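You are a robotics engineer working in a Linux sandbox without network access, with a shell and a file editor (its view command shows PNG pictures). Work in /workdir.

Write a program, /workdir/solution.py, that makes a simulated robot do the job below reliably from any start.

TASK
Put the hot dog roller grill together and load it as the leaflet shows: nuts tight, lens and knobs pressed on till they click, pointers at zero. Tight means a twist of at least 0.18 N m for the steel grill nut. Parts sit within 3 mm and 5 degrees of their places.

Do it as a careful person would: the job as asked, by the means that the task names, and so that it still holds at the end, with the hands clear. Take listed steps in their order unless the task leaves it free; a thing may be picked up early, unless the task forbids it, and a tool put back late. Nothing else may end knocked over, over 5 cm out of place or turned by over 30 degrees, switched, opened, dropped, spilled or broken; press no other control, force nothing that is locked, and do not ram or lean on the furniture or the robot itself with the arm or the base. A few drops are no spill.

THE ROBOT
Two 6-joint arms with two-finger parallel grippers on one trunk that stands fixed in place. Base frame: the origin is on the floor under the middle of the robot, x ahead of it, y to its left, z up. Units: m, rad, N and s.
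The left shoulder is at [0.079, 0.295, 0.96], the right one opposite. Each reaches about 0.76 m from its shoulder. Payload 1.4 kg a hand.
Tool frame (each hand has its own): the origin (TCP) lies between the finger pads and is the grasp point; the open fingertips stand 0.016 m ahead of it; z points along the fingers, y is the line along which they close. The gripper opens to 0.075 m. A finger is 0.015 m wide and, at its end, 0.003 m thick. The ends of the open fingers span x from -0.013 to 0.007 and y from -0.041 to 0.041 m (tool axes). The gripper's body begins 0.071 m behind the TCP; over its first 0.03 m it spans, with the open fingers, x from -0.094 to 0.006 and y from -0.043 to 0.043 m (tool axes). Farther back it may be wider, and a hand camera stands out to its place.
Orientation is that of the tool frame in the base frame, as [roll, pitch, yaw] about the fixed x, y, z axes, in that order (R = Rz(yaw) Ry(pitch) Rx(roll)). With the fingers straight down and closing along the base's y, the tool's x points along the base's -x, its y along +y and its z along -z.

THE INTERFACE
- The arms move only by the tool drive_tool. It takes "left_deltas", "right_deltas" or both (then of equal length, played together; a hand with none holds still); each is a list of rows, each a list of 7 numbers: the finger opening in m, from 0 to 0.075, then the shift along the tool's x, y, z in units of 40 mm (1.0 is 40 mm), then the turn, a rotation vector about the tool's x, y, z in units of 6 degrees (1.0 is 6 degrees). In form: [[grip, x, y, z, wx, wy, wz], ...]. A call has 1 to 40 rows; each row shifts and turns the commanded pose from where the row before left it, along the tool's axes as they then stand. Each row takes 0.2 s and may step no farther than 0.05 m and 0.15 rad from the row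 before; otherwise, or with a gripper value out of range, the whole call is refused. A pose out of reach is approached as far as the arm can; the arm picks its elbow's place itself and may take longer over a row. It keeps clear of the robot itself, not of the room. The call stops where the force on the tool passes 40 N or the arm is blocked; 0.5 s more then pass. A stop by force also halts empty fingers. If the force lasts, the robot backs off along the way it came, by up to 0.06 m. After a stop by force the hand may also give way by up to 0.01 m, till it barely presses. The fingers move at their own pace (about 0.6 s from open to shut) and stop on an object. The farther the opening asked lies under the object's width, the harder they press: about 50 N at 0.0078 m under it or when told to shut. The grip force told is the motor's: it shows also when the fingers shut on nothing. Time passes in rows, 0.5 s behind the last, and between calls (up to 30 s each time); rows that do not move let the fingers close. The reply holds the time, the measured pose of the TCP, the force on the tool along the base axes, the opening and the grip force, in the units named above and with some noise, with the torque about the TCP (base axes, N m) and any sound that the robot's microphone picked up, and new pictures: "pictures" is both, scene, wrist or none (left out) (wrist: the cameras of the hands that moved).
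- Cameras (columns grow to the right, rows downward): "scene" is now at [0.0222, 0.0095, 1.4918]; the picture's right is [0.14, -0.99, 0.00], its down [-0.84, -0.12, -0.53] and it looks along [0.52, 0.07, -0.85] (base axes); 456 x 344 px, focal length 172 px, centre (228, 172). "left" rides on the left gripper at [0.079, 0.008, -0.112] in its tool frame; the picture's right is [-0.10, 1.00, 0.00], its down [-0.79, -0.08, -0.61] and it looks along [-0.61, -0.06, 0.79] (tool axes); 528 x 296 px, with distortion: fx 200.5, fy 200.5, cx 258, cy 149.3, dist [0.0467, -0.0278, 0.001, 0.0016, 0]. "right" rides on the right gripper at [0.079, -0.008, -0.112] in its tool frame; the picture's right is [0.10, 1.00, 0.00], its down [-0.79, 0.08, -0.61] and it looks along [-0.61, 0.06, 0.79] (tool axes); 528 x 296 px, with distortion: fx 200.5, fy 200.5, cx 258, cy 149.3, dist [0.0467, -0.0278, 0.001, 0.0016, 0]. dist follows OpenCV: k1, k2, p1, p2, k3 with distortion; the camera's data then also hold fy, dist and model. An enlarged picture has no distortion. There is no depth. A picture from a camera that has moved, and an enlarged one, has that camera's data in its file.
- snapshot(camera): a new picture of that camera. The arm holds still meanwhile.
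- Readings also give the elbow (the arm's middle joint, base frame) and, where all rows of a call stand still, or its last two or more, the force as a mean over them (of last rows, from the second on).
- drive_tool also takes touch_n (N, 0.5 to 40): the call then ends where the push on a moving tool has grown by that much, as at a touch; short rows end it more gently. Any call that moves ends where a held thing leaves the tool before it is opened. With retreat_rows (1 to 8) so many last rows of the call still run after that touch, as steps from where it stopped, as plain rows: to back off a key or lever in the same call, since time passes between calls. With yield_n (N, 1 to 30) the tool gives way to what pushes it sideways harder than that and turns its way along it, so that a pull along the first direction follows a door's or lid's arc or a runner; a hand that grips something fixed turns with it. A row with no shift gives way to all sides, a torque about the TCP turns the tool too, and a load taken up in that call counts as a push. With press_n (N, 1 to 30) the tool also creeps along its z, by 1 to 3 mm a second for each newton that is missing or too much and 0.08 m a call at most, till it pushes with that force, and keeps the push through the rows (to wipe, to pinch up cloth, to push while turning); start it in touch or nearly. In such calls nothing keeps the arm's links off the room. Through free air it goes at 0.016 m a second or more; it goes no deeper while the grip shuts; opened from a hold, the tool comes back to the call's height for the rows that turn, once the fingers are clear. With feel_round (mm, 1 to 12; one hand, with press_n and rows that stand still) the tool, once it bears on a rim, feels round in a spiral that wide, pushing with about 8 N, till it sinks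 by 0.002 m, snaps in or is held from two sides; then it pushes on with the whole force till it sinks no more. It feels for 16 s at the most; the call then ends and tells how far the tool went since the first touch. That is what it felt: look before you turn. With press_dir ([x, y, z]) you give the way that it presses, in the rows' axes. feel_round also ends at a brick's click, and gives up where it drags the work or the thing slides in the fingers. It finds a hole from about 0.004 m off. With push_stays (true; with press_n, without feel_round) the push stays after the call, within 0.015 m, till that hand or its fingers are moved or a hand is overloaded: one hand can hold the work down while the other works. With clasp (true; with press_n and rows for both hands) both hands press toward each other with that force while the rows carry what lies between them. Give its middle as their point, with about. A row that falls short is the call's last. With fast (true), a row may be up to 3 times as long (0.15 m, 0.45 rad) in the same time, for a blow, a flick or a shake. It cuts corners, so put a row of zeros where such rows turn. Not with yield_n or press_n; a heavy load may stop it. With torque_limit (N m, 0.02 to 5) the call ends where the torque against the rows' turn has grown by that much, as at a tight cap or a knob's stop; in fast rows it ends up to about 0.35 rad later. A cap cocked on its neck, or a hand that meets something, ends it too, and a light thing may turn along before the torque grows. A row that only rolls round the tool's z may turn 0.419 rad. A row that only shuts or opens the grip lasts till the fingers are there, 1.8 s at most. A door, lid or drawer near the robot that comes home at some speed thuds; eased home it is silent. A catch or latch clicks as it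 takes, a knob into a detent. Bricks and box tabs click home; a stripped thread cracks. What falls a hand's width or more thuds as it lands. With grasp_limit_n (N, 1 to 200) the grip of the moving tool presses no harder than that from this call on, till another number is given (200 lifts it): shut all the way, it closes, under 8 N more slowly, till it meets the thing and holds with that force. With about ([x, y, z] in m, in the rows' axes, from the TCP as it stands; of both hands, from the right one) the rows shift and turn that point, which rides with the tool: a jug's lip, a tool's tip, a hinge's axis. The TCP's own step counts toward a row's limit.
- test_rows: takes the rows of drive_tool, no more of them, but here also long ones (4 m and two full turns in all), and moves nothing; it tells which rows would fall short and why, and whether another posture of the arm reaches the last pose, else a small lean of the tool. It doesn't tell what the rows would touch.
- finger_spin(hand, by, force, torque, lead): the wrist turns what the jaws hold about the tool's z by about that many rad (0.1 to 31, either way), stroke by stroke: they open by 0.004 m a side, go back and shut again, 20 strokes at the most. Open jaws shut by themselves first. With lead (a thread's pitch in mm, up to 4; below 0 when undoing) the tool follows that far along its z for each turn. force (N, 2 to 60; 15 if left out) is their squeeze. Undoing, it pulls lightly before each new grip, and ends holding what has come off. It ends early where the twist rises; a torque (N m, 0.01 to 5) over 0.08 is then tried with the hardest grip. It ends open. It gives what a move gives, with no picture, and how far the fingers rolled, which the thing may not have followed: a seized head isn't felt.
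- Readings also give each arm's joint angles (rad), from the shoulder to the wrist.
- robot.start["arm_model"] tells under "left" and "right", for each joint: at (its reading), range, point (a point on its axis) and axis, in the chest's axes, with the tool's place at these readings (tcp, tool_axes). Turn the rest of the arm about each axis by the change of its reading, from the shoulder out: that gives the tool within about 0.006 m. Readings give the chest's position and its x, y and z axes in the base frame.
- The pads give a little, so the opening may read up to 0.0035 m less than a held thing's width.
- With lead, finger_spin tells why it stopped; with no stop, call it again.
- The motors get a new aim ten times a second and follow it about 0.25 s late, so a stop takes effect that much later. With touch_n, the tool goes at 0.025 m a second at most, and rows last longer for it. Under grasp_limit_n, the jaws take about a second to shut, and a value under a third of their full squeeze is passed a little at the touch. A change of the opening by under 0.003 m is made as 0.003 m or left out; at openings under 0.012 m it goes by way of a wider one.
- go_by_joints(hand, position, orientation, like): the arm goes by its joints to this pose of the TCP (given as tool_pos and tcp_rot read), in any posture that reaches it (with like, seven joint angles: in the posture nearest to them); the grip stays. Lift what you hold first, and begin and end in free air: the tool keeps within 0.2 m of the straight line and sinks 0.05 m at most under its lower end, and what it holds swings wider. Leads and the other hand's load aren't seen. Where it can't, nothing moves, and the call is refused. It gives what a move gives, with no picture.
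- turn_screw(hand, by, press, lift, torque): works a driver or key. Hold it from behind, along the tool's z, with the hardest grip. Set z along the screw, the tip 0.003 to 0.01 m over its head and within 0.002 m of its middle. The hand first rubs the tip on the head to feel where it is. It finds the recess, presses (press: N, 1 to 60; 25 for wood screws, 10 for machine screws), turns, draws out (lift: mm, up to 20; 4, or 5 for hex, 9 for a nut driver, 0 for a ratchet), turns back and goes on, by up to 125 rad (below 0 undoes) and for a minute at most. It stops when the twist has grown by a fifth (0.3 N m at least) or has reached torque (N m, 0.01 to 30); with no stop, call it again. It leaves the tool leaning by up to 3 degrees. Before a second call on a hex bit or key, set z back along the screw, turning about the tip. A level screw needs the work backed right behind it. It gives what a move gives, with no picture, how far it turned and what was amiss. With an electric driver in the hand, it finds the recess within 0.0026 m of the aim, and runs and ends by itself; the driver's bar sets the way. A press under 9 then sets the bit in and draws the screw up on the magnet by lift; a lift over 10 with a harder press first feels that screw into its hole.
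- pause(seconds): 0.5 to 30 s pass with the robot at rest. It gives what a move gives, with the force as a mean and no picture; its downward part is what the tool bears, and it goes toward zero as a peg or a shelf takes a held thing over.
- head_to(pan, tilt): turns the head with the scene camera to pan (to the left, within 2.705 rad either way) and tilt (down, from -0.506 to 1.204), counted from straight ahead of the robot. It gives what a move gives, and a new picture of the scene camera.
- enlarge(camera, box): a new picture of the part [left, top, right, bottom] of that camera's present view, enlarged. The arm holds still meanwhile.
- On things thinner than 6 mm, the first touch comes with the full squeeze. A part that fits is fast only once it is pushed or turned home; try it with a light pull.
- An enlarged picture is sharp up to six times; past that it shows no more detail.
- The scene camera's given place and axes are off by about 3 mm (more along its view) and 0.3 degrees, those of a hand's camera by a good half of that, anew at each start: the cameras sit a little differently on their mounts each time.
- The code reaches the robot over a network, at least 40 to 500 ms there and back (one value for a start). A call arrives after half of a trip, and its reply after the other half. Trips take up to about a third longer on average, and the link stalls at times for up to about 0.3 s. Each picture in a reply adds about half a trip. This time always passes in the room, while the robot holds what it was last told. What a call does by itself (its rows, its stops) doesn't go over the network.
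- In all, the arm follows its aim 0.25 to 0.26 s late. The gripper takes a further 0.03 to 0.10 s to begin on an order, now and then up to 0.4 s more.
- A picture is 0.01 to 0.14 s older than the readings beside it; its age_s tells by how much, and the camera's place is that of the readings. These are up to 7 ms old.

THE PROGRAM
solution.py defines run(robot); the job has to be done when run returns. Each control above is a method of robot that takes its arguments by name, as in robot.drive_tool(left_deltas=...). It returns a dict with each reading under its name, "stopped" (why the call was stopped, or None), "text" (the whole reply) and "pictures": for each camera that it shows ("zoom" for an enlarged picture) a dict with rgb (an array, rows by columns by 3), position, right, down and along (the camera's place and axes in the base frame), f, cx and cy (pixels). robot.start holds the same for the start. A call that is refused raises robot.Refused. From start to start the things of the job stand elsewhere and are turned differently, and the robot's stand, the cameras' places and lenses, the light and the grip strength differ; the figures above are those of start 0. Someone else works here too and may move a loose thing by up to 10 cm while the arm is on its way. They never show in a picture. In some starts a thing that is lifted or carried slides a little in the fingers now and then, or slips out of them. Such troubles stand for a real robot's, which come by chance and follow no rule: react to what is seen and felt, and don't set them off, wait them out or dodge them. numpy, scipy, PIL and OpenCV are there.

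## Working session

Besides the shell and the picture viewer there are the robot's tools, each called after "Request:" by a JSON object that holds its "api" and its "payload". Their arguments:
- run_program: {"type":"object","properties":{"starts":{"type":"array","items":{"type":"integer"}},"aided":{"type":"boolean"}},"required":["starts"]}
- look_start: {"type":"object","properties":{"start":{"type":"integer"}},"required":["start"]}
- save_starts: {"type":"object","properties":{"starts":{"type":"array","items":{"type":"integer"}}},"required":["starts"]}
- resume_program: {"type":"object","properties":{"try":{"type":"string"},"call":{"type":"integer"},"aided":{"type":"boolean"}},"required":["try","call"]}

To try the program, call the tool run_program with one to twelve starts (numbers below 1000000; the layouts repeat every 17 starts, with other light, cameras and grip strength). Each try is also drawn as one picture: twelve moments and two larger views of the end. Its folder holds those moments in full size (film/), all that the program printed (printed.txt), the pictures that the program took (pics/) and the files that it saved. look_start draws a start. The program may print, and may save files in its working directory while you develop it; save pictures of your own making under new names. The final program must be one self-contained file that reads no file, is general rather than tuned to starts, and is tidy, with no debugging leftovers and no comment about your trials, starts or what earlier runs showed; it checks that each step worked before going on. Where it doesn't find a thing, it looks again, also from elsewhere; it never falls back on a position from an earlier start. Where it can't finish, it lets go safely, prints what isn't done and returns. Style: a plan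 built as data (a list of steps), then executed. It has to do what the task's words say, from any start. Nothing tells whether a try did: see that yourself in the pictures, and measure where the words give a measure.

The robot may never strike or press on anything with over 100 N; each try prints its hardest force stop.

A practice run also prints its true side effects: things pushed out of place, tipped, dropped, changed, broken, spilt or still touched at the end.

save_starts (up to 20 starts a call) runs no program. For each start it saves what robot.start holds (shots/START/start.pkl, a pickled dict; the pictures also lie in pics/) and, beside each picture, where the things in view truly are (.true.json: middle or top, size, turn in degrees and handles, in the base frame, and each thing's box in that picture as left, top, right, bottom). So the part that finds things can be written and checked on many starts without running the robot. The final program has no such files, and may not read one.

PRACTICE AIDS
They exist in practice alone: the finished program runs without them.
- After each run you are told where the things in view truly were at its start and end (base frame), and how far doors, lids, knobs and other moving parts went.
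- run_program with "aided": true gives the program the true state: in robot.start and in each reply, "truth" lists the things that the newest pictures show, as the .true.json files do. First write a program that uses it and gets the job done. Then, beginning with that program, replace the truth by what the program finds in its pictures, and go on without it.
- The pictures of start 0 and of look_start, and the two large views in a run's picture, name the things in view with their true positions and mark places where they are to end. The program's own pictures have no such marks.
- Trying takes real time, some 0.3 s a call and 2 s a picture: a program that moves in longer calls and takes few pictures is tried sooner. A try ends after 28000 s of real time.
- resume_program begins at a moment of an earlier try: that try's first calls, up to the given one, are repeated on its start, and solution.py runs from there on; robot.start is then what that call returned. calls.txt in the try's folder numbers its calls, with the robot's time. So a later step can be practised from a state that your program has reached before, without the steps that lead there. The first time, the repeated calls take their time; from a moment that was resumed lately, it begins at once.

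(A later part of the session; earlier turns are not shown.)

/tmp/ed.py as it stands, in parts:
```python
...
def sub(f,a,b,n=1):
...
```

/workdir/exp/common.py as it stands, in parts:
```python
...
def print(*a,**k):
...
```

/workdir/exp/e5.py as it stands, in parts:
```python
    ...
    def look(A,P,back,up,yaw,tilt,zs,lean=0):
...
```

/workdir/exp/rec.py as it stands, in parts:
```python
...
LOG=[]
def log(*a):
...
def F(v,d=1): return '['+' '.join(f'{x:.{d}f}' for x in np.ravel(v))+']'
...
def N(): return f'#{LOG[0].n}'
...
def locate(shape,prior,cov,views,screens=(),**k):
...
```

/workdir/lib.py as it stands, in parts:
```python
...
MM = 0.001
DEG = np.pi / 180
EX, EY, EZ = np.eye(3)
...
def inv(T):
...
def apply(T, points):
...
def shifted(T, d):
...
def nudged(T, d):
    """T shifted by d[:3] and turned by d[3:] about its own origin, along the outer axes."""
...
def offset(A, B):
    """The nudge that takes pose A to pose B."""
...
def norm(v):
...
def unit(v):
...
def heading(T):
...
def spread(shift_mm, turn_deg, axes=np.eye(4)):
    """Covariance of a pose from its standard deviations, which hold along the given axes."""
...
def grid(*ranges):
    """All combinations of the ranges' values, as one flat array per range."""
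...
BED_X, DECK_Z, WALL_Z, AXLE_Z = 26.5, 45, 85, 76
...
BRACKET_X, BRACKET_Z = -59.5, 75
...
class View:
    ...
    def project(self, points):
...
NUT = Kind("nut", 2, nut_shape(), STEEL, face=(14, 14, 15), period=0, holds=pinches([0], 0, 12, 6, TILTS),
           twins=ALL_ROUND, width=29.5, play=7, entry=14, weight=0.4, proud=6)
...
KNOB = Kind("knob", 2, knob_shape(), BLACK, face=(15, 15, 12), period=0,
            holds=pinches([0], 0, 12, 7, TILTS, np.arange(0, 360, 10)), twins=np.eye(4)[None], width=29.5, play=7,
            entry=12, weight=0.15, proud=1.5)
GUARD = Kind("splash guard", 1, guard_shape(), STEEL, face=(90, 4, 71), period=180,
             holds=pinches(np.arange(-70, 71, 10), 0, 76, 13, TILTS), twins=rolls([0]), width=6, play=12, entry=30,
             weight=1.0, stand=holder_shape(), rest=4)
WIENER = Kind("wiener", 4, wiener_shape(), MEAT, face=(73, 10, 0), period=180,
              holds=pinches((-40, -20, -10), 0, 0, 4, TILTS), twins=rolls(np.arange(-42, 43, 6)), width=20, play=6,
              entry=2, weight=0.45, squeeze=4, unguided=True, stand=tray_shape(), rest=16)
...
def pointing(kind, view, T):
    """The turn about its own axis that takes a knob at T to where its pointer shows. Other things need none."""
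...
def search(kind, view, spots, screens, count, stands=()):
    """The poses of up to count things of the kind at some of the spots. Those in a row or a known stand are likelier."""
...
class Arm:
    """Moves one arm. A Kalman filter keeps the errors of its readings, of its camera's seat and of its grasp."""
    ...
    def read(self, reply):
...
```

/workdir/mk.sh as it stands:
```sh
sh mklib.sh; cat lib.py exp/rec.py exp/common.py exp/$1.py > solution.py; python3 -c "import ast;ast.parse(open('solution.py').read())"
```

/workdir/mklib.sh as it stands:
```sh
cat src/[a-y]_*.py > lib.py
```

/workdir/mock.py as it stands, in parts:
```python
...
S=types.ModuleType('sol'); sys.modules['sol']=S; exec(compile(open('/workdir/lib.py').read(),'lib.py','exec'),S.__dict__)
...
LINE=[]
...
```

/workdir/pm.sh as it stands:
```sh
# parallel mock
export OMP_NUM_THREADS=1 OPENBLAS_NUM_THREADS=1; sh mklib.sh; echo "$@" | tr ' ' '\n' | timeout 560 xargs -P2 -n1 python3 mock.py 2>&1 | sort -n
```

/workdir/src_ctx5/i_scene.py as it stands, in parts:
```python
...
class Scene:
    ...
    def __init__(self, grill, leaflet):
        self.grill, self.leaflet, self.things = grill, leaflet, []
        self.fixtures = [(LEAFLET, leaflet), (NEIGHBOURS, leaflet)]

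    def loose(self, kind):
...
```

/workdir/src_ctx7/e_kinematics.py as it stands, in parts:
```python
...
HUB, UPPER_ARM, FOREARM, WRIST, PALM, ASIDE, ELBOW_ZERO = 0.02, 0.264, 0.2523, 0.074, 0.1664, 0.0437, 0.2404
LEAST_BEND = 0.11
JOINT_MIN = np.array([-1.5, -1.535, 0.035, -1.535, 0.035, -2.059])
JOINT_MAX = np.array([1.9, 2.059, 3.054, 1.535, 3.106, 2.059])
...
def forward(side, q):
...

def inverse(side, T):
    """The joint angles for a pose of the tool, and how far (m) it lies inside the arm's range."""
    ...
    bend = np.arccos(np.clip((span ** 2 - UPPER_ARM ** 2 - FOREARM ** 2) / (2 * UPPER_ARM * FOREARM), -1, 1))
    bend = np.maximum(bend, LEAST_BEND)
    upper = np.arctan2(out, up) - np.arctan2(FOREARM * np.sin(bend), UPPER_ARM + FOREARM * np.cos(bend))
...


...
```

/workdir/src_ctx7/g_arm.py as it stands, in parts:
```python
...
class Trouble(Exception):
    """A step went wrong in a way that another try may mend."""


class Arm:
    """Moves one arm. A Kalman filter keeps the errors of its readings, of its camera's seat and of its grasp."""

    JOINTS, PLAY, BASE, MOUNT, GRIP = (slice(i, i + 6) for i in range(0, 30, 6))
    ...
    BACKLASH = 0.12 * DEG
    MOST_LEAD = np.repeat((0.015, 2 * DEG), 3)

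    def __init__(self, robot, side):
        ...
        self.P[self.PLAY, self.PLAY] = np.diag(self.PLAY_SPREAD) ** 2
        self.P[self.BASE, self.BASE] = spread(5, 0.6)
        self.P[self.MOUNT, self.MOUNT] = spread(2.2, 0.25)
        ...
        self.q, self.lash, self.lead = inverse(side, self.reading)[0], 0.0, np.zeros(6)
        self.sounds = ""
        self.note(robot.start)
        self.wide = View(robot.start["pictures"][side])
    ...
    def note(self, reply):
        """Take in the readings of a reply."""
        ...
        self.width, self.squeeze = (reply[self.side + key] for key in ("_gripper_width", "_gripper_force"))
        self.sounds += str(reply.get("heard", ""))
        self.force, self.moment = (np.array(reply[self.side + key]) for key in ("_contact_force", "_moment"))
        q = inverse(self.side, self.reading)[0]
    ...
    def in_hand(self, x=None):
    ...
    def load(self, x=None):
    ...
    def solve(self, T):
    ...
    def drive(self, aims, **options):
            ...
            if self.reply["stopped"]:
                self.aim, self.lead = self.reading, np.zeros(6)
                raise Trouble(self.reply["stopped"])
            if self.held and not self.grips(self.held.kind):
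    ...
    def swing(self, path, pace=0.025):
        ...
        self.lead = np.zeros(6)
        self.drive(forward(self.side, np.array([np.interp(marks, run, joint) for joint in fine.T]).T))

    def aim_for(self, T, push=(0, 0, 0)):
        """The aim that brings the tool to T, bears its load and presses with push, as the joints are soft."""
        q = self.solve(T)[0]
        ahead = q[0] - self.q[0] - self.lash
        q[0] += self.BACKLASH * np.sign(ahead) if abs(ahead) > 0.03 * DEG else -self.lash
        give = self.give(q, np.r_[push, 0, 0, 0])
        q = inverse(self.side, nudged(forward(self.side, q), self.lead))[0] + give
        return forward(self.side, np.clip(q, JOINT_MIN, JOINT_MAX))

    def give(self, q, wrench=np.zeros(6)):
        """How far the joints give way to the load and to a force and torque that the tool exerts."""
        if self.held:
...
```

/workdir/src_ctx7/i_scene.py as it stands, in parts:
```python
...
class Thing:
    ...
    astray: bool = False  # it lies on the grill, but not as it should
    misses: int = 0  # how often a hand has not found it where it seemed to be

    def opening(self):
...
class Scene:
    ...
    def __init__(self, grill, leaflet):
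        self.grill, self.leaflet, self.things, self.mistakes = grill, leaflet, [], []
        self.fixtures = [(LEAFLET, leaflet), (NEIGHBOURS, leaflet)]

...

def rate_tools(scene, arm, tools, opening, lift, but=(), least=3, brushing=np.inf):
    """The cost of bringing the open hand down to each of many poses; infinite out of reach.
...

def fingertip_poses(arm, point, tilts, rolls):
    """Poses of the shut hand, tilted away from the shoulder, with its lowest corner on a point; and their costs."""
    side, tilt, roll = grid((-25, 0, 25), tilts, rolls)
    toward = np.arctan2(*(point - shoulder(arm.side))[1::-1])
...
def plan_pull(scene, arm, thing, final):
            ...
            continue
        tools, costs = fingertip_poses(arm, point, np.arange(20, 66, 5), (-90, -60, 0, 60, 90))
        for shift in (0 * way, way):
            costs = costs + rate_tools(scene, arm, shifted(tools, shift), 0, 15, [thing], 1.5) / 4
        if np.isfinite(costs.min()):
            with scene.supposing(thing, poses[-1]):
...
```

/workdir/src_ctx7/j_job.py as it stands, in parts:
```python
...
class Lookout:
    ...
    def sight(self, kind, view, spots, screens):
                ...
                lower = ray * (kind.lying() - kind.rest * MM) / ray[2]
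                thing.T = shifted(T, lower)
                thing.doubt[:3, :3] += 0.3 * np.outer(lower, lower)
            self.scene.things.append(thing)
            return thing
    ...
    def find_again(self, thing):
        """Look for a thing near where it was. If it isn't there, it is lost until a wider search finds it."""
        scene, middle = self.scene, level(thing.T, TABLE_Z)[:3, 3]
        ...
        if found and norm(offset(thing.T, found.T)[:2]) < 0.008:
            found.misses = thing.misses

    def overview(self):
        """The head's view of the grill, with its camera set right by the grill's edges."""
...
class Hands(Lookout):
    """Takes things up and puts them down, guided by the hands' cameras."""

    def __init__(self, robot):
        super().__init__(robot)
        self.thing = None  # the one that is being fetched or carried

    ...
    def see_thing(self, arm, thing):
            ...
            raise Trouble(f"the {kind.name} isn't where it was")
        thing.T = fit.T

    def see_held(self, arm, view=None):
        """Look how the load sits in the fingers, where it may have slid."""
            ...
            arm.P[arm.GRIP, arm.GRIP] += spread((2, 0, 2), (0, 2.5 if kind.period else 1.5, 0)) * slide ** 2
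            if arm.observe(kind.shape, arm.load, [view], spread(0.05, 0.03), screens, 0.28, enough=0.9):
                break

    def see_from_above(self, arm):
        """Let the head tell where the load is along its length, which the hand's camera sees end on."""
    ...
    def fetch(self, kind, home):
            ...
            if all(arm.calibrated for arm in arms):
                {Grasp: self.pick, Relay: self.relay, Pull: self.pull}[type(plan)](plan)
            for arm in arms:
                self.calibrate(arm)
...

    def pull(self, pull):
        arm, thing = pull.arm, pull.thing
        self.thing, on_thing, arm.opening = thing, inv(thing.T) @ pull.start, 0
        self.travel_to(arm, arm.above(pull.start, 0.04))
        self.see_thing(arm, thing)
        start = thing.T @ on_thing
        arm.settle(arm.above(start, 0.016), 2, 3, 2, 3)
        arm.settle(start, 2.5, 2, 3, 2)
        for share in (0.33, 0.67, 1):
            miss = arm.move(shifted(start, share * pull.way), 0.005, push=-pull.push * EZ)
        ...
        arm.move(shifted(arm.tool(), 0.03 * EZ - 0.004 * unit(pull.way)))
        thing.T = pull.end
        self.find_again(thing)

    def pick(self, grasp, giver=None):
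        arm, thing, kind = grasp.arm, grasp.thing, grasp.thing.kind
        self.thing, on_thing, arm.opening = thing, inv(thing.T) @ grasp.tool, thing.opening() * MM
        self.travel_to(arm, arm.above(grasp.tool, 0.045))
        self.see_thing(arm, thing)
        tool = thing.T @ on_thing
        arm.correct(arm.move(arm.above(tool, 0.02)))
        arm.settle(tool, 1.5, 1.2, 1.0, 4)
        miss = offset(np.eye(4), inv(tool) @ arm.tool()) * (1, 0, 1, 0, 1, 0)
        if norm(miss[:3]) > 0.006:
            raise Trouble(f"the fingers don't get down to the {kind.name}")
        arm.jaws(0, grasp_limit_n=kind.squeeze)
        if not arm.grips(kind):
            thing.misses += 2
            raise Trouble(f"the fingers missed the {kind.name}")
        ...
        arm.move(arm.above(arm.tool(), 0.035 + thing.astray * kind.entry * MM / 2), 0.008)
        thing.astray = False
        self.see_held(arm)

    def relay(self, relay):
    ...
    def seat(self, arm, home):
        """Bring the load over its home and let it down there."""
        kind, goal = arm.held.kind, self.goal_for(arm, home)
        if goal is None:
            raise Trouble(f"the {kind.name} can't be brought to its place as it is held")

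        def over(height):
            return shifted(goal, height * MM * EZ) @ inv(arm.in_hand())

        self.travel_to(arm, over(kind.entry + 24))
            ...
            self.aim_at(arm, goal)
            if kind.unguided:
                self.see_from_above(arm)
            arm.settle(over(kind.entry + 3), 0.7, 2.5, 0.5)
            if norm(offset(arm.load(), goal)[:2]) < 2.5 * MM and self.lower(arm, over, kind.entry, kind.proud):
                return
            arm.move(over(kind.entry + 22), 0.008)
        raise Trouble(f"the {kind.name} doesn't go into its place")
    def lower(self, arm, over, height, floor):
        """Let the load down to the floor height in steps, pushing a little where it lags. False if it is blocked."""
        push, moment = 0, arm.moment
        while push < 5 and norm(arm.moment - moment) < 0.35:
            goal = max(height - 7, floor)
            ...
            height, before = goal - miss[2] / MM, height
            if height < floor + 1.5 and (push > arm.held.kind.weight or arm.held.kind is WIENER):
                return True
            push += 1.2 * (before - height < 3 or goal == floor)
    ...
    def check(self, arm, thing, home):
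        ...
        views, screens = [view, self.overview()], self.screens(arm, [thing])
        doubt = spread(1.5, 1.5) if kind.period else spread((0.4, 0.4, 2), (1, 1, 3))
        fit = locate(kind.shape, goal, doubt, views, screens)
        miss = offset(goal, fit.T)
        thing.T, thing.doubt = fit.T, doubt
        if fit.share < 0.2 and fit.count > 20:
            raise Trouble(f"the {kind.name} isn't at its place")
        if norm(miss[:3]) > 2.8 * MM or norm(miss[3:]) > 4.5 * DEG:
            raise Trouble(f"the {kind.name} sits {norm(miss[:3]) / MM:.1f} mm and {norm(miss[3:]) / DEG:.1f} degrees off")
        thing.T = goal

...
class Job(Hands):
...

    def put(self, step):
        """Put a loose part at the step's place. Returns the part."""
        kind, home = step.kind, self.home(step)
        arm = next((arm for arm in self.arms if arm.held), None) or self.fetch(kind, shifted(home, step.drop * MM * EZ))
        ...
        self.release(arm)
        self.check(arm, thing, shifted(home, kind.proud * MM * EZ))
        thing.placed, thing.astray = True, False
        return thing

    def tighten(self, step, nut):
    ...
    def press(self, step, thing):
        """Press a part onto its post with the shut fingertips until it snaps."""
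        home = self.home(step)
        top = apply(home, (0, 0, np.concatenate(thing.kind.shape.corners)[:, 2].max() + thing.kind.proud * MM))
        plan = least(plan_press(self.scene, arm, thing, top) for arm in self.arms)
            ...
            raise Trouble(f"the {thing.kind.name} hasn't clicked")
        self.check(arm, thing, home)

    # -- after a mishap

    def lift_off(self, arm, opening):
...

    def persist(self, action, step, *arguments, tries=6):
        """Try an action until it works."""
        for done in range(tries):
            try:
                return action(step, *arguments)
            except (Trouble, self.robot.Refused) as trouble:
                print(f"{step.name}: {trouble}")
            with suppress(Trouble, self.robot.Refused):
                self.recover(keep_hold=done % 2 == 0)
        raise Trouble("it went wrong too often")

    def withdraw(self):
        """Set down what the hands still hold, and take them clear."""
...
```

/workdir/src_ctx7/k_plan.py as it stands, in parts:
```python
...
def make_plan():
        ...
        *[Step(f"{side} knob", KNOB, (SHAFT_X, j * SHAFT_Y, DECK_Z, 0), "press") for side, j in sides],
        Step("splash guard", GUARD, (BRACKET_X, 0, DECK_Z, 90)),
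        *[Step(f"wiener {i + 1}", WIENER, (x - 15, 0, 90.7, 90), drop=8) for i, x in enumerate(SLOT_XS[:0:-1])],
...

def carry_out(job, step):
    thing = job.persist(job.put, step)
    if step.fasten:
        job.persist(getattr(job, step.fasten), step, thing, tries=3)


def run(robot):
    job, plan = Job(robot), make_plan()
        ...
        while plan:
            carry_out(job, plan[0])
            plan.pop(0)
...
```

```bash
cd /workdir; cat mock.py mock2.py; cat chk.py; nproc; ls
```

```text
"""kinematic stand-in: python3 mock.py START[:seed] ...  (runs the plan with perfect tracking and perfect sight)"""
import sys,os,pickle,json,glob,time,numpy as np,types
os.makedirs('/tmp/mock%d'%os.getpid(),exist_ok=True); os.chdir('/tmp/mock%d'%os.getpid())
S=types.ModuleType('sol'); sys.modules['sol']=S; exec(compile(open('/workdir/lib.py').read(),'lib.py','exec'),S.__dict__)
globals().update({k:v for k,v in S.__dict__.items() if not k.startswith('__')})
class Robot:
    class Refused(Exception): pass
    def __init__(s,n):
        s.start=pickle.load(open(f'/workdir/shots/{n}/start.pkl','rb')); s.state={k:v for k,v in s.start.items() if k!='pictures'}; s.state.update(stopped=None,text='',pictures={}); s.job=None; s.worst=(1,'')
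        s.T={h:pose(Rotation.from_euler('xyz',s.start[h+'_tcp_rot']).as_matrix(),s.start[h+'_tool_pos']) for h in SIDES}
    def drive_tool(s,**k):
        for h in SIDES:
            for r in k.get(h+'_deltas',[]):
                d=np.array(r[1:])*np.repeat((0.04,6*DEG),3); assert norm(d[:3])<=0.05 and norm(d[3:])<=0.15,d
                s.T[h]=s.T[h]@nudged(np.eye(4),d); s.state['t']+=0.2; t=s.job.thing
                s.state.update({h+'_tool_pos':s.T[h][:3,3].copy(),h+'_tcp_rot':Rotation.from_matrix(s.T[h][:3,:3]).as_euler('xyz'),h+'_gripper_width':r[0] or (t.kind.width*MM if t else 0),h+'_contact_force':np.zeros(3),h+'_moment':np.array([0,0,0.3]),h+'_gripper_force':50,'heard':'snap'})
        s.state['t']+=0.7; return dict(s.state)
    def enlarge(s,**k): s.state['t']+=0.3; return dict(stopped=None,text='',pictures={'zoom':dict(s.start['pictures'][k['camera']],dist=None)})
def scene_of(n,seed):
    tr=json.load(open(f'/workdir/shots/{n}/pics/000_scene.true.json'))['things']
    g=[t for t in tr if t['name']=='roller grill'][0]; G=at(*g['centre'][:2],0.74)@turn(EZ,(g['yaw']+90)*DEG)
    sc=Scene(G,G@(at(.136,-.006)@turn(EZ,-5.8*DEG) if n==15 else at(.114,-.002))); K={'pan':PAN,'roller':ROLLER,'cover':COVER,'guard':GUARD,'wiener':WIENER,'nut':NUT,'knob':KNOB}
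    for t in tr:
        k=K.get(t['name'].split()[-1])
        if k:
            T=at(*t['centre'][:2],0.74+k.rest*MM)@turn(EZ,(t['yaw']+90*(k in(COVER,KNOB)))*DEG); sc.things.append(Thing(k,T,spread(1,1)))
            if k.stand: sc.fixtures.append((k.stand,T))
    for k,x,y in ((LENS,-.17,0),(KNOB,-.19,-.06),(NUT,-.16,-.12)): sc.things.append(Thing(k,G@at(x,y)@turn(EZ,n*1.3),spread(1,1)))
    if seed:
        for t in sc.things:
            if t.kind in (PAN,COVER):
                for _ in range(200):
                    T=nudged(t.T,np.r_[RNG.uniform(-.04,.04,2),0,0,0,RNG.uniform(-1.57,1.57)])
                    if sc.room(t,T[None],0.01)[0]>0.008: t.T=T; break
    return sc
def survey(self):
    for arm in self.arms: arm.swing([PARKED],0.035)
    self.scene=scene_of(START,SEED)
def observe(self,shape,place,views,*a,**k): return Fit(place(self.x),np.eye(6)*1e-8,0.8,100)
def find_again(self,t):
    for _ in range(20):
        T=nudged(t.T,np.r_[RNG.normal(size=2)*0.005,0,0,0,RNG.normal()*6*DEG])
        if self.scene.room(t,T[None],0.005)[0]>0: t.T=T; break
    return True
Job.overview=lambda s:None; Job.wring=lambda *a:True; Job.survey=survey; Arm.observe=observe; Job.find_again=find_again; Arm.give=lambda s,q,w=None:np.zeros(6); S.locate=lambda shape,T,*a,**k:Fit(T,np.eye(6)*1e-8,0.8,100)
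LINE=[]
def tr(name,f):
    g=getattr(Job,name)
    def h(self,p,*a): LINE.append(f(self,p)); return g(self,p,*a)
    setattr(Job,name,h)
def show(job,T): L=inv(job.scene.grill)@T; return f'({L[0,3]*1e3:.0f},{L[1,3]*1e3:.0f},{heading(L)/DEG%180:.0f})'
tr('pick',lambda j,g:f'{g.arm.side[0]}{g.cost:.0f}'); tr('pull',lambda j,p:f'PULL{"top" if p.push else ""}{show(j,p.thing.T)*VERB}{show(j,p.end)*VERB}'); tr('relay',lambda j,r:f'RELAY{"air"*r.in_air}{show(j,r.tool@inv(r.first.hold))*VERB}')
VERB=int(os.environ.get('VERB',0)); ONLY=os.environ.get('ONLY','').split(',')
if __name__=='__main__':
    for a in sys.argv[1:]:
        START,SEED=(list(map(int,a.split(':')))+[0])[:2]; RNG=np.random.default_rng(START*100+SEED); robot=Robot(START); robot.job=job=Job(robot); job.survey(); LINE.clear(); t0=time.process_time(); last=None
        job.persist=lambda action,*args,**k:action(*args)
        for step in make_plan():
            home=job.scene.grill@at(*np.multiply(step.place[:3],MM))@turn(EZ,step.place[3]*DEG)
            if step.kind is not last: LINE.append('|'+step.kind.name.split()[-1][:3]); last=step.kind
            try:
                if not any(w in step.name for w in ONLY): raise KeyError
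                carry_out(job,step)
            except (Trouble,KeyError) as e:
                if isinstance(e,Trouble): LINE.append(f'**FAIL {e} {show(job,job.scene.loose(step.kind)[0].T)}**')
                t=job.scene.loose(step.kind)[0]; t.T,t.placed=home,True
                for arm in job.arms: arm.held=None
        print(a,' '.join(LINE),f't {robot.state["t"]:.0f} cpu {time.process_time()-t0:.0f}',flush=True)
"""dry run of solution.py with its tracing wrappers"""
import re,sys
src=open('/workdir/mock.py').read()
src=src.replace("open('/workdir/lib.py')","open('/workdir/solution.py')").split("Job.overview=lambda")[0]
src=src.replace("s.job=None; s.worst","s.job=None; s.worst")
exec(src)
START,SEED=int(sys.argv[1]),0; RNG=np.random.default_rng(0)
def head_to(s,**k): return dict(s.start)
Robot.head_to=head_to
Job.survey=survey; Job.find_again=find_again; Arm.give=lambda s,q,w=None:np.zeros(6); Job.wring=lambda *a:True
S._locate=lambda shape,T,*a,**k:Fit(T,np.eye(6)*1e-8,0.8,100)
robot=Robot(START); _b=S.begin
def begin(r): robot.job=_b(r); return robot.job
S.begin=begin
_mp=S.make_plan; S.make_plan=lambda:[s for s in _mp() if any(w in s.name for w in sys.argv[2].split(','))]
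S.run(robot); os.system('grep -c . trace.txt; grep "!!" trace.txt | head; ls | wc -l')
"""helpers to look at saved check views"""
import sys,types,pickle,glob,numpy as np,cv2
S=types.ModuleType('sol'); sys.modules['sol']=S; exec(compile(open('/workdir/lib.py').read(),'lib.py','exec'),S.__dict__)
globals().update({k:v for k,v in S.__dict__.items() if not k.startswith('__')})
np.set_printoptions(precision=2,suppress=True,linewidth=200); U=np.array([1e3]*3+[57.3]*3); K={k.name:k for k in KINDS}
def load(path):
    name,prior,cov,vs,grill,things,tool,width=pickle.load(open(path,'rb')); views=[]
    for d,scr in vs:
        v=View(dict(rgb=d['rgb'],f=d['f'],cx=d['centre'][0]+.5,cy=d['centre'][1]+.5),d['camera'])
        for sd,T,m in scr: s=Shape(); s.__dict__.update(sd); v.screens.append((s,T,m))
        views.append(v)
    screens=[(hand_shape(width),tool,2*MM),(GRILL,grill,.5*MM)]+[(K[n].shape,T,.5*MM) for n,T in things]
    return types.SimpleNamespace(kind=K[name],prior=prior,cov=cov,views=views,grill=grill,screens=screens,tool=tool,width=width,things=things)
def draw(v,items,box=None,s=2.,gamma=.6,spacing=6):
    im=(255*(v.rgb[:,:,::-1]/255.)**gamma).astype(np.uint8); im=cv2.resize(im,None,fx=s,fy=s,interpolation=cv2.INTER_CUBIC)
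    for (shape,T,scr),col in zip(items,[(0,255,0),(255,255,0),(255,0,255)]):
        P=v.visible(shape,T,scr,spacing)[0]
        for u,w in (v.project(apply(T,P))+0.5)*s-0.5: cv2.circle(im,(int(round(u*4)),int(round(w*4))),3,col,-1,cv2.LINE_AA,2)
    if box is not None: im=im[int(max(box[1],0)*s):int(box[3]*s),int(max(box[0],0)*s):int(box[2]*s)]
    return im
def around(v,p,r): c=v.project(np.array(p)); return [c[0]-r,c[1]-r,c[0]+r,c[1]+r]
def sheet(ims,cols,path='/workdir/v/a.png'):
    h=max(i.shape[0] for i in ims); w=max(i.shape[1] for i in ims); rows=-(-len(ims)//cols); o=np.zeros((rows*h,cols*w,3),np.uint8)
    for n,i in enumerate(ims): o[n//cols*h:n//cols*h+i.shape[0],n%cols*w:n%cols*w+i.shape[1]]=i
    cv2.imwrite(path,o); print(o.shape)
import json,functools
@functools.lru_cache(None)
def logs(d):
    f=open(d+'/log.pkl','rb'); L=[]
    try:
        while True: L.append(pickle.load(f))
    except EOFError: return L
@functools.lru_cache(None)
def picmap(d):
    out={}; files=sorted(glob.glob(d+'/pics/*_zoom.png'),key=lambda f:int(f.split('/')[-1].split('_')[0])); i=0
    for n,name,k,r in logs(d):
        if 'zoom' in r['pictures']: out[n]=(files[i],k['camera'],r['pictures']['zoom']); i+=1
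    assert i==len(files); return out
def state(d,n):
    fs=sorted(glob.glob(d+'/state_*.pkl'),key=lambda f:int(f.split('state_')[1].split('_')[0])); f=next((f for f in fs if int(f.split('state_')[1].split('_')[0])>=n),fs[-1]); return pickle.load(open(f,'rb'))
def pic(d,n):
    """view of call n with a rough camera, the arm (or None), the state"""
    f,cam,p=picmap(d)[n]; p=dict(p,rgb=cv2.imread(f)[:,:,::-1]); st=state(d,n)
    if cam=='scene': return View(p,camera_pose(p)@st['fix']),None,st
    a=Arm(types.SimpleNamespace(start=pickle.load(open(d+'/first.pkl','rb'))),cam); s=st['arms'][list(SIDES).index(cam)]
    a.note(next(r for m,_,_,r in logs(d)[n::-1] if cam+'_tool_pos' in r)); a.x=s['x'].copy(); a.x[a.PLAY]=0
    return View(p,a.camera()),a,st
def anchor(v,st,screens,cov=spread(4,.8)):
    f=locate(GRILL,st['grill'],cov,[v],screens,enough=.9); v.camera=st['grill']@inv(f.T)@v.camera; return f.share
def rel(G,T): L=inv(G)@T; return np.r_[L[:3,3]*1e3,Rotation.from_matrix(L[:3,:3]).as_euler('xyz',degrees=True)]
2
armerr.pkl
armerr.py
armfit.py
armfit2.py
armfit3.py
armfit4.py
ba0.py
chk.py
dbg.py
dev.py
exp
feas.py
fitgrill.py
fitparts.py
gp.pkl
lf.py
lf2.py
lf3.py
lf4.py
lib.py
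lib_old.py
mk.sh
mklib.sh
mock.py
mock2.py
mock_more.py
models0.py
models1.py
mont.py
obs.py
panfit.py
panfit2.py
pano.py
pano2.py
pf.py
pics
pm.sh
rel.py
rep.py
runs
sf.py
shots
solution.py
src
src_ctx3
src_ctx4
src_ctx5
src_ctx6
src_ctx7
start0
survey_dev.py
t1.py
t2.py
topview.py
track.py
v
```

```bash
cd /workdir; ls runs | tail -5; ls runs/019* | head; grep -h HEARD runs/019*/trace.txt | sed 's/#[0-9]* //' | sort | uniq -c; grep -h STOPPED runs/01[6-9]*/trace.txt | sed 's/#[0-9]* //' | cut -c1-150 | sed 's/[0-9.]\+/N/g' | sort | uniq -c
```

```text
018_start24
019_start17
019_start19
019_start23
019_start24
runs/019_start17:
calls.txt
chk_0073.pkl
chk_0113.pkl
chk_0142.pkl
chk_0168.pkl
chk_0194.pkl
chk_0221.pkl
chk_0262.pkl
chk_0305.pkl
      1 HEARD pop
     11 HEARD snap
      1 HEARD thud
      6 STOPPED stopped in row N (left hand): the arm was blocked; the commanded pose is now the measured one
      3 STOPPED stopped in row N (left hand): the held thing left the tool; the commanded pose is now the measured one
      6 STOPPED stopped in row N (left hand): the torque grew by the amount asked; the commanded pose is now the measured one
      7 STOPPED stopped in row N (right hand): the held thing left the tool; the commanded pose is now the measured one
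      3 STOPPED stopped in row N (right hand): the torque grew by the amount asked; the commanded pose is now the measured one
```

```bash
cd /workdir; for d in runs/01[6-9]*; do grep -H -B2 -A1 "left the tool" $d/trace.txt | grep -v "^--" | cut -c1-175 | sed 's/runs.//; s/.trace.txt//' ; done | head -70
```

```text
017_start6-#483   mv l way [-0 -2 -2] miss [-0.6 -0.7 -1.0 -0.3 0.4 -0.3] lead [-0 -1 -1] F [-3.1 1.6 -0.5] M [-0.01 0.00 0.00] w 49.7
017_start6-#484  jaws l 0.0 -> 29.3 f 14 moved [-0.3 -0.3 -2.3 -0.1 0.1 0.0] F [-1.7 0.8 -0.2]
017_start6:#485 STOPPED stopped in row 22 (left hand): the held thing left the tool; the commanded pose is now the measured one
017_start6-#485 >> recover 
017_start6-#610   mv l way [-2 1 -2] miss [-0.2 0.5 -0.7 -0.0 0.2 -0.1] lead [-2 1 -4] F [-0.1 0.3 -0.6] M [-0.04 0.00 0.00] w 50.3
017_start6-#611  jaws l 0.0 -> 29.1 f 14 moved [-1.1 -0.1 -3.6 0.0 0.6 0.1] F [-0.5 0.0 0.5]
017_start6:#612 STOPPED stopped in row 20 (left hand): the held thing left the tool; the commanded pose is now the measured one
017_start6-#612 >> recover 
017_start6-#619   mv l way [-1 -1 -2] miss [0.7 0.8 1.3 0.0 0.1 0.1] lead [-2 -1 -4] F [-1.6 0.2 0.0] M [0.02 0.03 0.00] w 49.6
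017_start6-#620  jaws l 0.0 -> 29.1 f 15 moved [-0.4 0.2 -4.6 0.1 0.3 0.3] F [0.6 -0.8 0.6]
017_start6:#621 STOPPED stopped in row 22 (left hand): the held thing left the tool; the commanded pose is now the measured one
017_start6-#621 >> recover 
017_start6-#1015   mv r way [-1 -0 3] miss [-1.9 -0.3 -0.4 -0.5 -0.3 -0.0] lead [-2 0 4] F [0.4 0.8 -0.4] M [0.03 -0.05 -0.01] w 50.3
017_start6-#1016  jaws r 0.0 -> 29.3 f 8 moved [-1.7 -0.4 4.6 -0.0 -0.1 0.1] F [-0.7 -0.1 0.1]
017_start6:#1017 STOPPED stopped in row 17 (right hand): the held thing left the tool; the commanded pose is now the measured one
017_start6-#1017 >> recover 
017_start6-#1072   mv r way [-0 1 5] miss [0.7 0.9 4.1 0.1 -0.6 0.2] lead [-2 0 1] F [-3.2 -0.5 -0.7] M [-0.01 -0.02 -0.03] w 50.3
017_start6-#1073  jaws r 0.0 -> 28.7 f 12 moved [0.6 0.3 5.3 0.1 -0.3 0.1] F [-0.1 -1.1 0.8]
017_start6:#1074 STOPPED stopped in row 21 (right hand): the held thing left the tool; the commanded pose is now the measured one
017_start6-#1074 >> recover 
017_start6-#1129  jaws r 0.0 -> 29.1 f 14 moved [-0.9 0.9 -3.7 0.2 0.7 0.1] F [2.5 0.6 0.5]
017_start6-#1130   fo r 22 miss [9.8 -2.5 2.0 -0.1 -2.2 -1.1] F [-1.4 1.6 3.4] M [-0.06 -0.04 0.01] w 25.1 f 7
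017_start6:#1131 STOPPED stopped in row 4 (right hand): the held thing left the tool; the commanded pose is now the measured one
017_start6-#1131 >> recover 
017_start6-#1205   mv r way [1 2 6] miss [0.7 1.0 5.1 0.0 -0.4 -0.1] lead [-2 1 1] F [-2.5 -1.0 -0.3] M [0.01 -0.06 -0.06] w 49.6
017_start6-#1206  jaws r 0.0 -> 29.3 f 11 moved [0.3 0.5 3.8 0.2 -0.3 0.0] F [0.6 0.3 0.7]
017_start6:#1207 STOPPED stopped in row 22 (right hand): the held thing left the tool; the commanded pose is now the measured one
017_start6-#1207 >> recover 
017_start6:#1208 STOPPED stopped in row 1 (right hand): the held thing left the tool; the commanded pose is now the measured one
019_start24-#770 !! wiener 3: the fingers missed the wiener
019_start24-#770 >> recover {'keep_hold': True}
019_start24:#771 STOPPED stopped in row 4 (right hand): the held thing left the tool; the commanded pose is now the measured one
019_start24-#772  jaws r 32.8 -> 32.8 f 0 moved [0.1 -0.3 0.2 -0.1 -0.0 -0.1] F [0.6 0.4 0.3]
019_start24-#782   mv r way [-0 0 35] miss [2.1 -0.4 3.1 -0.0 -0.5 -0.1] lead [0 0 0] F [-0.6 -0.8 -1.7] M [-0.01 0.02 0.03] w 18.4
019_start24-#783 SEE r wiener ok share 0.81 n 85 off [0.1 0.0 0.2 0.0 -0.9 -0.6] sd [0.36 0.12 0.35 1.50 0.25 0.13] tool [-0.0 0.0 0.0 0.0 -0.0 -0.0] 0.3s
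019_start24:#784 STOPPED stopped in row 10 (right hand): the held thing left the tool; the commanded pose is now the measured one
019_start24-#784 HEARD thud
019_start24:#784 !! wiener 3: stopped in row 10 (right hand): the held thing left the tool; the commanded pose is now the measured one
019_start24-#784 >> recover {'keep_hold': False}
```

```bash
cd /workdir; cp -r src src_ctx8; cat > t1.py <<'EOF'
import sys; sys.path.insert(0,'/tmp')
from ed import sub
# kinematics
sub('e_kinematics.py','LEAST_BEND = 0.11\n','')
sub('e_kinematics.py','def inverse(side, T):','def inverse(side, T, least_bend=0.11):')
sub('e_kinematics.py','np.maximum(bend, LEAST_BEND)','np.maximum(bend, least_bend)')
# arm
sub('g_arm.py','''    """A step went wrong in a way that another try may mend."""
''','''    """A step went wrong in a way that another try may mend."""


class Replan(Trouble):
    """A thing lies too far from where it was thought to be for the planned move."""
''')
sub('g_arm.py','spread(5, 0.6)','spread((12, 5, 5), 0.6)')
sub('g_arm.py','''        self.sounds = ""
''','''        self.sounds, self.adrift = "", False
''')
sub('g_arm.py','''                self.aim, self.lead = self.reading, np.zeros(6)
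''','''                self.aim, self.lead, self.adrift = self.reading, np.zeros(6), True
''')
sub('g_arm.py','''for joint in fine.T]).T))
''','''for joint in fine.T]).T))
        miss = offset(self.reading, self.aim)
        if self.adrift or norm(miss[:3]) > 0.012 or norm(miss[3:]) > 2 * DEG:
            self.realign()

    def realign(self):
        """Tell the robot the aim outright: drive sends only steps, and the robot's sum of them may have come to differ."""
        angles = Rotation.from_matrix(self.aim[:3, :3]).as_euler("xyz")
        with suppress(self.robot.Refused):
            self.note(self.robot.go_by_joints(hand=self.side, position=self.aim[:3, 3].tolist(),
                                              orientation=angles.tolist(), like=self.joints))
            self.adrift = False
''')
sub('g_arm.py','''        self.sounds += str(reply.get("heard", ""))
''','''        self.joints = list(reply[self.side + "_joint angles"])
        self.sounds += str(reply.get("heard", ""))
''')
sub('g_arm.py','q = inverse(self.side, nudged(forward(self.side, q), self.lead))[0] + give','q = inverse(self.side, nudged(forward(self.side, q), self.lead), self.LEAST_BEND)[0] + give')
sub('g_arm.py','''    MOST_LEAD =''','''    LEAST_BEND = 0.25  # with a straighter elbow the arm doesn't hold its pose
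    MOST_LEAD =''')
# scene
sub('i_scene.py','''    misses: int = 0  # how often a hand has not found it where it seemed to be
''','''    fast: bool = False  # it has snapped onto its post
    misses: int = 0  # how often a hand has not found it where it seemed to be
    blocks: int = 0  # how often it has not gone into its place
''')
sub('i_scene.py','''        self.grill, self.leaflet, self.things, self.mistakes = grill, leaflet, [], []
''','''        self.grill, self.leaflet, self.things = grill, leaflet, []
        self.mistakes, self.vain_pulls = [], []
''')
sub('i_scene.py','but=(), least=3,','but=(), least=4,')
sub('i_scene.py','''        tools, costs = fingertip_poses(arm, point, np.arange(20, 66, 5), (-90, -60, 0, 60, 90))
        for shift in (0 * way, way):
            costs = costs + rate_tools(scene, arm, shifted(tools, shift), 0, 15, [thing], 1.5) / 4
''','''        rolls = (-60, -45, -30, 30, 45, 60) if push else (-90, -60, 0, 60, 90)
        tools, costs = fingertip_poses(arm, point, np.arange(20, 66, 5), rolls)
        for shift in (0 * way, way):
            costs = costs + rate_tools(scene, arm, shifted(tools, shift), 0, 15, [thing]) / 2
        for vain in scene.vain_pulls:
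            costs = costs + 15 * np.exp(-norm(offset(vain, tools) / np.repeat((0.02, 25 * DEG), 3)) ** 2)
''')
sub('i_scene.py','def fingertip_poses(arm, point, tilts, rolls):','def fingertip_poses(arm, point, tilts, turns):')
sub('i_scene.py','grid((-25, 0, 25), tilts, rolls)','grid((-25, 0, 25), tilts, turns)')
sub('i_scene.py','''        rolls = (-60, -45, -30, 30, 45, 60) if push else (-90, -60, 0, 60, 90)
        tools, costs = fingertip_poses(arm, point, np.arange(20, 66, 5), rolls)''','''        turns = (-60, -45, -30, 30, 45, 60) if push else (-90, -60, 0, 60, 90)
        tools, costs = fingertip_poses(arm, point, np.arange(20, 66, 5), turns)''')
# job
sub('j_job.py','''                thing.T = shifted(T, lower)
                thing.doubt[:3, :3] += 0.3 * np.outer(lower, lower)
''','''                thing.T = shifted(T, lower * (self.scene.room(thing, shifted(T, lower)[None], MM)[0] > 0))
                thing.doubt += spread((0, 0, 2), (0, 2, 0), T)
                thing.doubt[:3, :3] += 0.3 * np.outer(lower, lower)
''')
sub('j_job.py','''            found.misses = thing.misses
''','''            found.misses = thing.misses
        return found
''')
sub('j_job.py','''"""Look for a thing near where it was. If it isn't there, it is lost until a wider search finds it."""''','''"""Look for a thing near where it was, and return it. If it isn't there, it is lost until a wider search."""''')
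sub('j_job.py','''        thing.T = fit.T

    def see_held''','''        thing.T = fit.T @ pointing(kind, view, fit.T)

    def see_held''')
sub('j_job.py','''0.28, enough=0.9):
                break
''','''0.28, enough=0.9):
                arm.grip = arm.grip @ pointing(kind, view, arm.load())
                break
''')
sub('j_job.py','''                {Grasp: self.pick, Relay: self.relay, Pull: self.pull}[type(plan)](plan)
''','''                with suppress(Replan):
                    {Grasp: self.pick, Relay: self.relay, Pull: self.pull}[type(plan)](plan)
''')
sub('j_job.py','''    def pull(self, pull):
        arm, thing = pull.arm, pull.thing
        self.thing, on_thing, arm.opening = thing, inv(thing.T) @ pull.start, 0
        self.travel_to(arm, arm.above(pull.start, 0.04))
        self.see_thing(arm, thing)
        start = thing.T @ on_thing
        arm.settle(arm.above(start, 0.016), 2, 3, 2, 3)
        arm.settle(start, 2.5, 2, 3, 2)
''','''    def approach(self, arm, thing, tool, opening):
        """Bring the hand over a pose on a thing and look. Returns that pose as the thing truly lies."""
        self.thing, on_thing, arm.opening = thing, inv(thing.T) @ tool, opening
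        self.travel_to(arm, arm.above(tool, 0.045))
        self.see_thing(arm, thing)
        change, tool = offset(tool, thing.T @ on_thing), thing.T @ on_thing
        spoilt = norm(change[:3]) > 0.015 or norm(change[3:]) > 15 * DEG or arm.solve(tool)[1] < 3 * MM
        if spoilt and not any(other.held for other in self.arms):
            raise Replan(f"the {thing.kind.name} lies otherwise")
        return tool

    def pull(self, pull):
        arm, thing = pull.arm, pull.thing
        start, before = self.approach(arm, thing, pull.start, 0), thing.T
        arm.settle(arm.above(start, 0.016), 1.5, 3, 2, 3)
        arm.settle(start, 2.5, 2, 3, 2)
''')
sub('j_job.py','''        thing.T = pull.end
        self.find_again(thing)
''','''        thing.T = pull.end
        found = self.find_again(thing)
        if found and norm(offset(before, found.T)[:3]) < norm(offset(before, pull.end)[:3]) / 4:
            self.scene.vain_pulls.append(start)
''')
sub('j_job.py','''        self.thing, on_thing, arm.opening = thing, inv(thing.T) @ grasp.tool, thing.opening() * MM
        self.travel_to(arm, arm.above(grasp.tool, 0.045))
        self.see_thing(arm, thing)
        tool = thing.T @ on_thing
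        arm.correct(arm.move(arm.above(tool, 0.02)))
        arm.settle(tool, 1.5, 1.2, 1.0, 4)
        miss = offset(np.eye(4), inv(tool) @ arm.tool()) * (1, 0, 1, 0, 1, 0)
        if norm(miss[:3]) > 0.006:
            raise Trouble(f"the fingers don't get down to the {kind.name}")
        arm.jaws(0, grasp_limit_n=kind.squeeze)
        if not arm.grips(kind):
''','''        tool = self.approach(arm, thing, grasp.tool, thing.opening() * MM)
        arm.correct(arm.move(arm.above(tool, 0.02)))
        for higher in (0, 0.0025):
            arm.settle(shifted(tool, higher * EZ), 1.5, 1.2, 1.0, 4)
            miss = offset(np.eye(4), inv(tool) @ arm.tool()) * (1, 0, 1, 0, 1, 0)
            if norm(miss[:3]) > 0.006 + higher:
                raise Trouble(f"the fingers don't get down to the {kind.name}")
            arm.jaws(0, grasp_limit_n=kind.squeeze)
            if arm.width < (kind.width + 3) * MM:
                break
            arm.jaws(thing.opening() * MM)
        if not arm.grips(kind):
''')
sub('j_job.py','''        thing.astray = False
        self.see_held(arm)
''','''        thing.astray = thing.fast = False
        self.see_held(arm)
''')
sub('j_job.py','''        kind, goal = arm.held.kind, self.goal_for(arm, home)
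        if goal is None:
            raise Trouble(f"the {kind.name} can't be brought to its place as it is held")

        def over(height):
            return shifted(goal, height * MM * EZ) @ inv(arm.in_hand())
''','''        thing, kind, goal = arm.held, arm.held.kind, self.goal_for(arm, home)
        if goal is None:
            raise Trouble(f"the {kind.name} can't be brought to its place as it is held")
        ahead = unit((goal @ inv(arm.in_hand()))[:3, 0] * (1, 1, 0))

        def over(height):
            aside = np.dot(self.SEEKING[thing.blocks % len(self.SEEKING)], [ahead, np.cross(EZ, ahead)])
            aside -= kind.unguided * (aside @ goal[:3, 0]) * goal[:3, 0]
            return shifted(goal, (aside + height * EZ) * MM) @ inv(arm.in_hand())
''')
sub('j_job.py','''            if kind.unguided:
                self.see_from_above(arm)
            arm.settle(over(kind.entry + 3), 0.7, 2.5, 0.5)
            if norm(offset(arm.load(), goal)[:2]) < 2.5 * MM and self.lower(arm, over, kind.entry, kind.proud):
                return
''','''            if kind.unguided or kind is GUARD:
                self.see_from_above(arm)
            arm.settle(over(kind.entry + 3), 0.7, 2.5, 0.5)
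            if norm(offset(arm.tool(), over(0))[:2]) < 2.5 * MM:
                if self.lower(arm, over, kind.entry, kind.proud):
                    thing.fast = arm.heard_snap()
                    return
                thing.blocks += 1
''')
sub('j_job.py','''        push, moment = 0, arm.moment
''','''        push, moment, arm.sounds = 0, arm.moment, ""
''')
sub('j_job.py','''            if height < floor + 1.5 and (push > arm.held.kind.weight or arm.held.kind is WIENER):
''','''            if arm.heard_snap() or height < floor + 1.5 and (push > arm.held.kind.weight or arm.held.kind is WIENER):
''')
sub('j_job.py','''    """Takes things up and puts them down, guided by the hands' cameras."""
''','''    """Takes things up and puts them down, guided by the hands' cameras."""

    # Where to aim at each try to seat a part: mm along and across the camera's view.
    SEEKING = (0, 0), (0, 0), (0, 0), (1.2, 0), (-1.2, 0), (0, 1.2), (0, -1.2), (2.4, 0), (-2.4, 0)
''')
sub('j_job.py','''        doubt = spread(1.5, 1.5) if kind.period else spread((0.4, 0.4, 2), (1, 1, 3))
        fit = locate(kind.shape, goal, doubt, views, screens)
        miss = offset(goal, fit.T)
        thing.T, thing.doubt = fit.T, doubt
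''','''        doubt = spread(1.5, 1.5) if kind.period else spread((0.4, 0.4, 2), (1, 1, 0.01))
        fit = locate(kind.shape, goal, doubt, views, screens)
        thing.T, thing.doubt = fit.T @ pointing(kind, view, fit.T), doubt
        miss = offset(goal, thing.T)
''')
sub('j_job.py','''        if norm(miss[:3]) > 2.8 * MM or norm(miss[3:]) > 4.5 * DEG:
            raise Trouble(f"the {kind.name} sits {norm(miss[:3]) / MM:.1f} mm and {norm(miss[3:]) / DEG:.1f} degrees off")
''','''        far, askew = norm(miss[:3]) / MM, norm(miss[3:]) / DEG
        if far > (4 if kind is NUT else 2.8) or askew > 4.2:
            raise Trouble(f"the {kind.name} sits {far:.1f} mm and {askew:.1f} degrees off")
''')
sub('j_job.py','''    def put(self, step):
        """Put a loose part at the step's place. Returns the part."""
''','''    def carry_out(self, step, tries=8):
        """Put a part at the step's place and fasten it, trying again after each mishap."""
        self.thing = None
        for done in range(tries):
            try:
                if not (self.thing and self.thing.placed):
                    self.put(step)
                return getattr(self, step.fasten)(step, self.thing) if step.fasten else None
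            except (Trouble, self.robot.Refused) as trouble:
                print(f"{step.name}: {trouble}")
            with suppress(Trouble, self.robot.Refused):
                self.recover(keep_hold=done % 2 == 0)
        raise Trouble("it went wrong too often")

    def put(self, step):
        """Put a loose part at the step's place."""
''')
sub('j_job.py','''        self.check(arm, thing, shifted(home, kind.proud * MM * EZ))
        thing.placed, thing.astray = True, False
        return thing
''','''        self.check(arm, thing, shifted(home, (0 if thing.fast else kind.proud) * MM * EZ))
        thing.placed, thing.astray = True, False
''')
sub('j_job.py','''        """Press a part onto its post with the shut fingertips until it snaps."""
        home = self.home(step)
''','''        """Press a part onto its post with the shut fingertips until it snaps, unless it has done so as it went on."""
        if thing.fast:
            return
        home, thing.placed, thing.astray = self.home(step), False, True
''')
sub('j_job.py','''        self.check(arm, thing, home)

    # -- after''','''        self.check(arm, thing, home)
        thing.placed, thing.astray, thing.fast = True, False, True

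    # -- after''')
sub('j_job.py','''    def persist(self, action, step, *arguments, tries=6):
        """Try an action until it works."""
        for done in range(tries):
            try:
                return action(step, *arguments)
            except (Trouble, self.robot.Refused) as trouble:
                print(f"{step.name}: {trouble}")
            with suppress(Trouble, self.robot.Refused):
                self.recover(keep_hold=done % 2 == 0)
        raise Trouble("it went wrong too often")

''','')
sub('k_plan.py','''def carry_out(job, step):
    thing = job.persist(job.put, step)
    if step.fasten:
        job.persist(getattr(job, step.fasten), step, thing, tries=3)


''','')
sub('k_plan.py','carry_out(job, plan[0])','job.carry_out(plan[0])')
sub('k_plan.py','(BRACKET_X, 0, DECK_Z, 90)','(BRACKET_X, 0, DECK_Z + 2, 90)')
EOF
python3 t1.py; sed -i 's/carry_out(job,step)/job.carry_out(step)/' exp/common.py; grep -n "carry_out\|persist" mock*.py exp/rec.py exp/common.py
python3 - <<'EOF'
import pickle
s=pickle.load(open('/workdir/shots/0/start.pkl','rb')); print([k for k in s]); print(s['left_joint angles'])
EOF
```

```text
mock.py:57:        job.persist=lambda action,*args,**k:action(*args)
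mock.py:63:                carry_out(job,step)
exp/common.py:63:            try: job.carry_out(step)
['stopped', 'text', 't', 'left_tool_pos', 'left_tcp_rot', 'left_contact_force', 'left_moment', 'left_gripper_width', 'left_gripper_force', 'left_joint angles', 'left_elbow', 'right_tool_pos', 'right_tcp_rot', 'right_contact_force', 'right_moment', 'right_gripper_width', 'right_gripper_force', 'right_joint angles', 'right_elbow', 'chest position', 'chest axes', 'head pan, tilt', 'pictures', 'arm_model']
[0.25, 0.19, 0.0, 1.52, 1.429, 1.574, 0.248]
```

```bash
cd /workdir; python3 - <<'EOF'
s=open('mock.py').read()
s=s.replace("        job.persist=lambda action,*args,**k:action(*args)\n","        S.print=lambda *a:LINE.append('!!'+a[0]); job.recover=lambda **k:None\n").replace("carry_out(job,step)","job.carry_out(step,1)")
s=s.replace("t.T=T; break\n    return True\n","t.T=T; break\n    return t\nS.pointing=lambda *a:np.eye(4)\n")
s=s.replace("'heard':'snap'}","'heard':'snap'*(r[0]==0 and not any(a.held for a in s.job.arms))}")
open('mock.py','w').write(s)
EOF
ONLY=pan,cover VERB=1 sh pm.sh 0 1 2 3 4 5 6 7 8 9 10 11 12 13 14 15 16 | cut -c1-330
```

```text
0 |pan RELAY(125,-352,165) r5 r6 |rol |cov l8 RELAY(168,303,15) l18 l8 |nut |len |kno |gua |wie t 181 cpu 13
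1 |pan RELAY(170,-358,165) r6 r6 |rol |cov l6 PULL(190,352,87)(143,379,55) l10 |nut |len |kno |gua |wie t 174 cpu 12
2 |pan PULL(139,-322,36)(80,-298,24) l8 |rol |cov l3 l9 |nut |len |kno |gua |wie t 133 cpu 21
3 |pan RELAY(109,-304,0) r6 r5 |rol |cov l7 RELAYair(-169,95,90) l8 r3 |nut |len |kno |gua |wie t 181 cpu 11
4 |pan r8 |rol |cov PULL(69,315,90)(83,328,108) l11 PULL(162,318,91)(126,295,128) RELAYair(-169,95,90) l10 r4 |nut |len |kno |gua |wie t 190 cpu 29
5 |pan r5 |rol |cov r3 r6 |nut |len |kno |gua |wie t 120 cpu 3
6 |pan r6 |rol |cov PULL(110,324,88)(91,328,60) l5 PULLtop(218,300,83)(173,281,139) l11 |nut |len |kno |gua |wie t 168 cpu 32
7 |pan r5 |rol |cov l6 PULL(174,377,107)(99,319,132) l9 |nut |len |kno |gua |wie t 153 cpu 5
8 |pan r7 |rol |cov PULL(127,306,82)(115,320,64) l6 PULLtop(204,259,94)(144,297,139) l6 |nut |len |kno |gua |wie t 166 cpu 34
9 |pan RELAY(103,-335,165) r3 r5 |rol |cov l10 PULL(161,353,113)(136,318,150) l8 |nut |len |kno |gua |wie t 177 cpu 13
10 |pan r7 |rol |cov l4 l8 |nut |len |kno |gua |wie t 137 cpu 2
11 |pan r5 |rol |cov l10 PULL(141,329,89)(105,352,52) l9 |nut |len |kno |gua |wie t 151 cpu 5
12 |pan RELAY(108,-330,60) r4 r9 |rol |cov l4 PULL(182,398,133)(171,357,170) l8 |nut |len |kno |gua |wie t 179 cpu 13
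13 |pan RELAY(154,-345,0) r5 r6 |rol |cov l7 PULL(195,372,95)(104,397,70) l11 |nut |len |kno |gua |wie t 180 cpu 11
14 |pan RELAY(117,-302,0) r4 r6 |rol |cov RELAY(120,220,0) l22 l4 PULL(150,329,102)(119,300,139) l9 |nut |len |kno |gua |wie t 199 cpu 14
15 |pan r5 |rol |cov r5 PULL(239,227,174)(246,252,145) r4 |nut |len |kno |gua |wie t 159 cpu 43
16 |pan RELAY(132,-287,0) r4 r6 |rol |cov l11 PULL(168,340,63)(153,370,26) l8 |nut |len |kno |gua |wie t 178 cpu 13
```

```bash
cd /workdir; cat >> exp/common.py <<'EOF'
_pointing=pointing
def pointing(kind,view,T):
    r=_pointing(kind,view,T)
    if kind is KNOB:
        log(N(),f'  pointing {heading(r)/DEG:.1f}')
        c=view.project(apply(T,(0,0,.022))); s=norm(view.project(apply(T,(0.016,0,.022)))-c)+norm(view.project(apply(T,(0,0.016,.022)))-c)
        im=view.rgb[:,:,::-1].copy()
        for u,v in view.project(apply(T@r,[(x,0,.022) for x in (0,.013,.015)])): cv2.circle(im,(int(round(u)),int(round(v))),1,(0,255,0),-1)
        im=im[max(int(c[1]-s),0):max(int(c[1]+s),1),max(int(c[0]-s),0):max(int(c[0]+s),1)]
        if im.size: cv2.imwrite(f'p_{LOG[0].n:04d}.jpg',im)
    return r
_realign=Arm.realign
def realign(self):
    a=offset(self.reading,self.aim)*U; was=self.adrift; t=LOG[0].t; _realign(self); log(N(),' REALIGN',self.side[0],was,self.adrift,F(a),'->',F(offset(self.reading,self.aim)*U),f'{LOG[0].t-t:.1f}s')
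Arm.realign=realign
EOF
sh mk.sh e13; python3 mock2.py 0 "roller 1,left nut,lens,left knob,wiener 1"
```

```text
211
#2 !! [1, 4, 2, 5, 2, 2, 1, 1]
#155 !! END t 208 cpu 10
86
#2 [1, 4, 2, 5, 2, 2, 1, 1]
#155 END t 208 cpu 10
```

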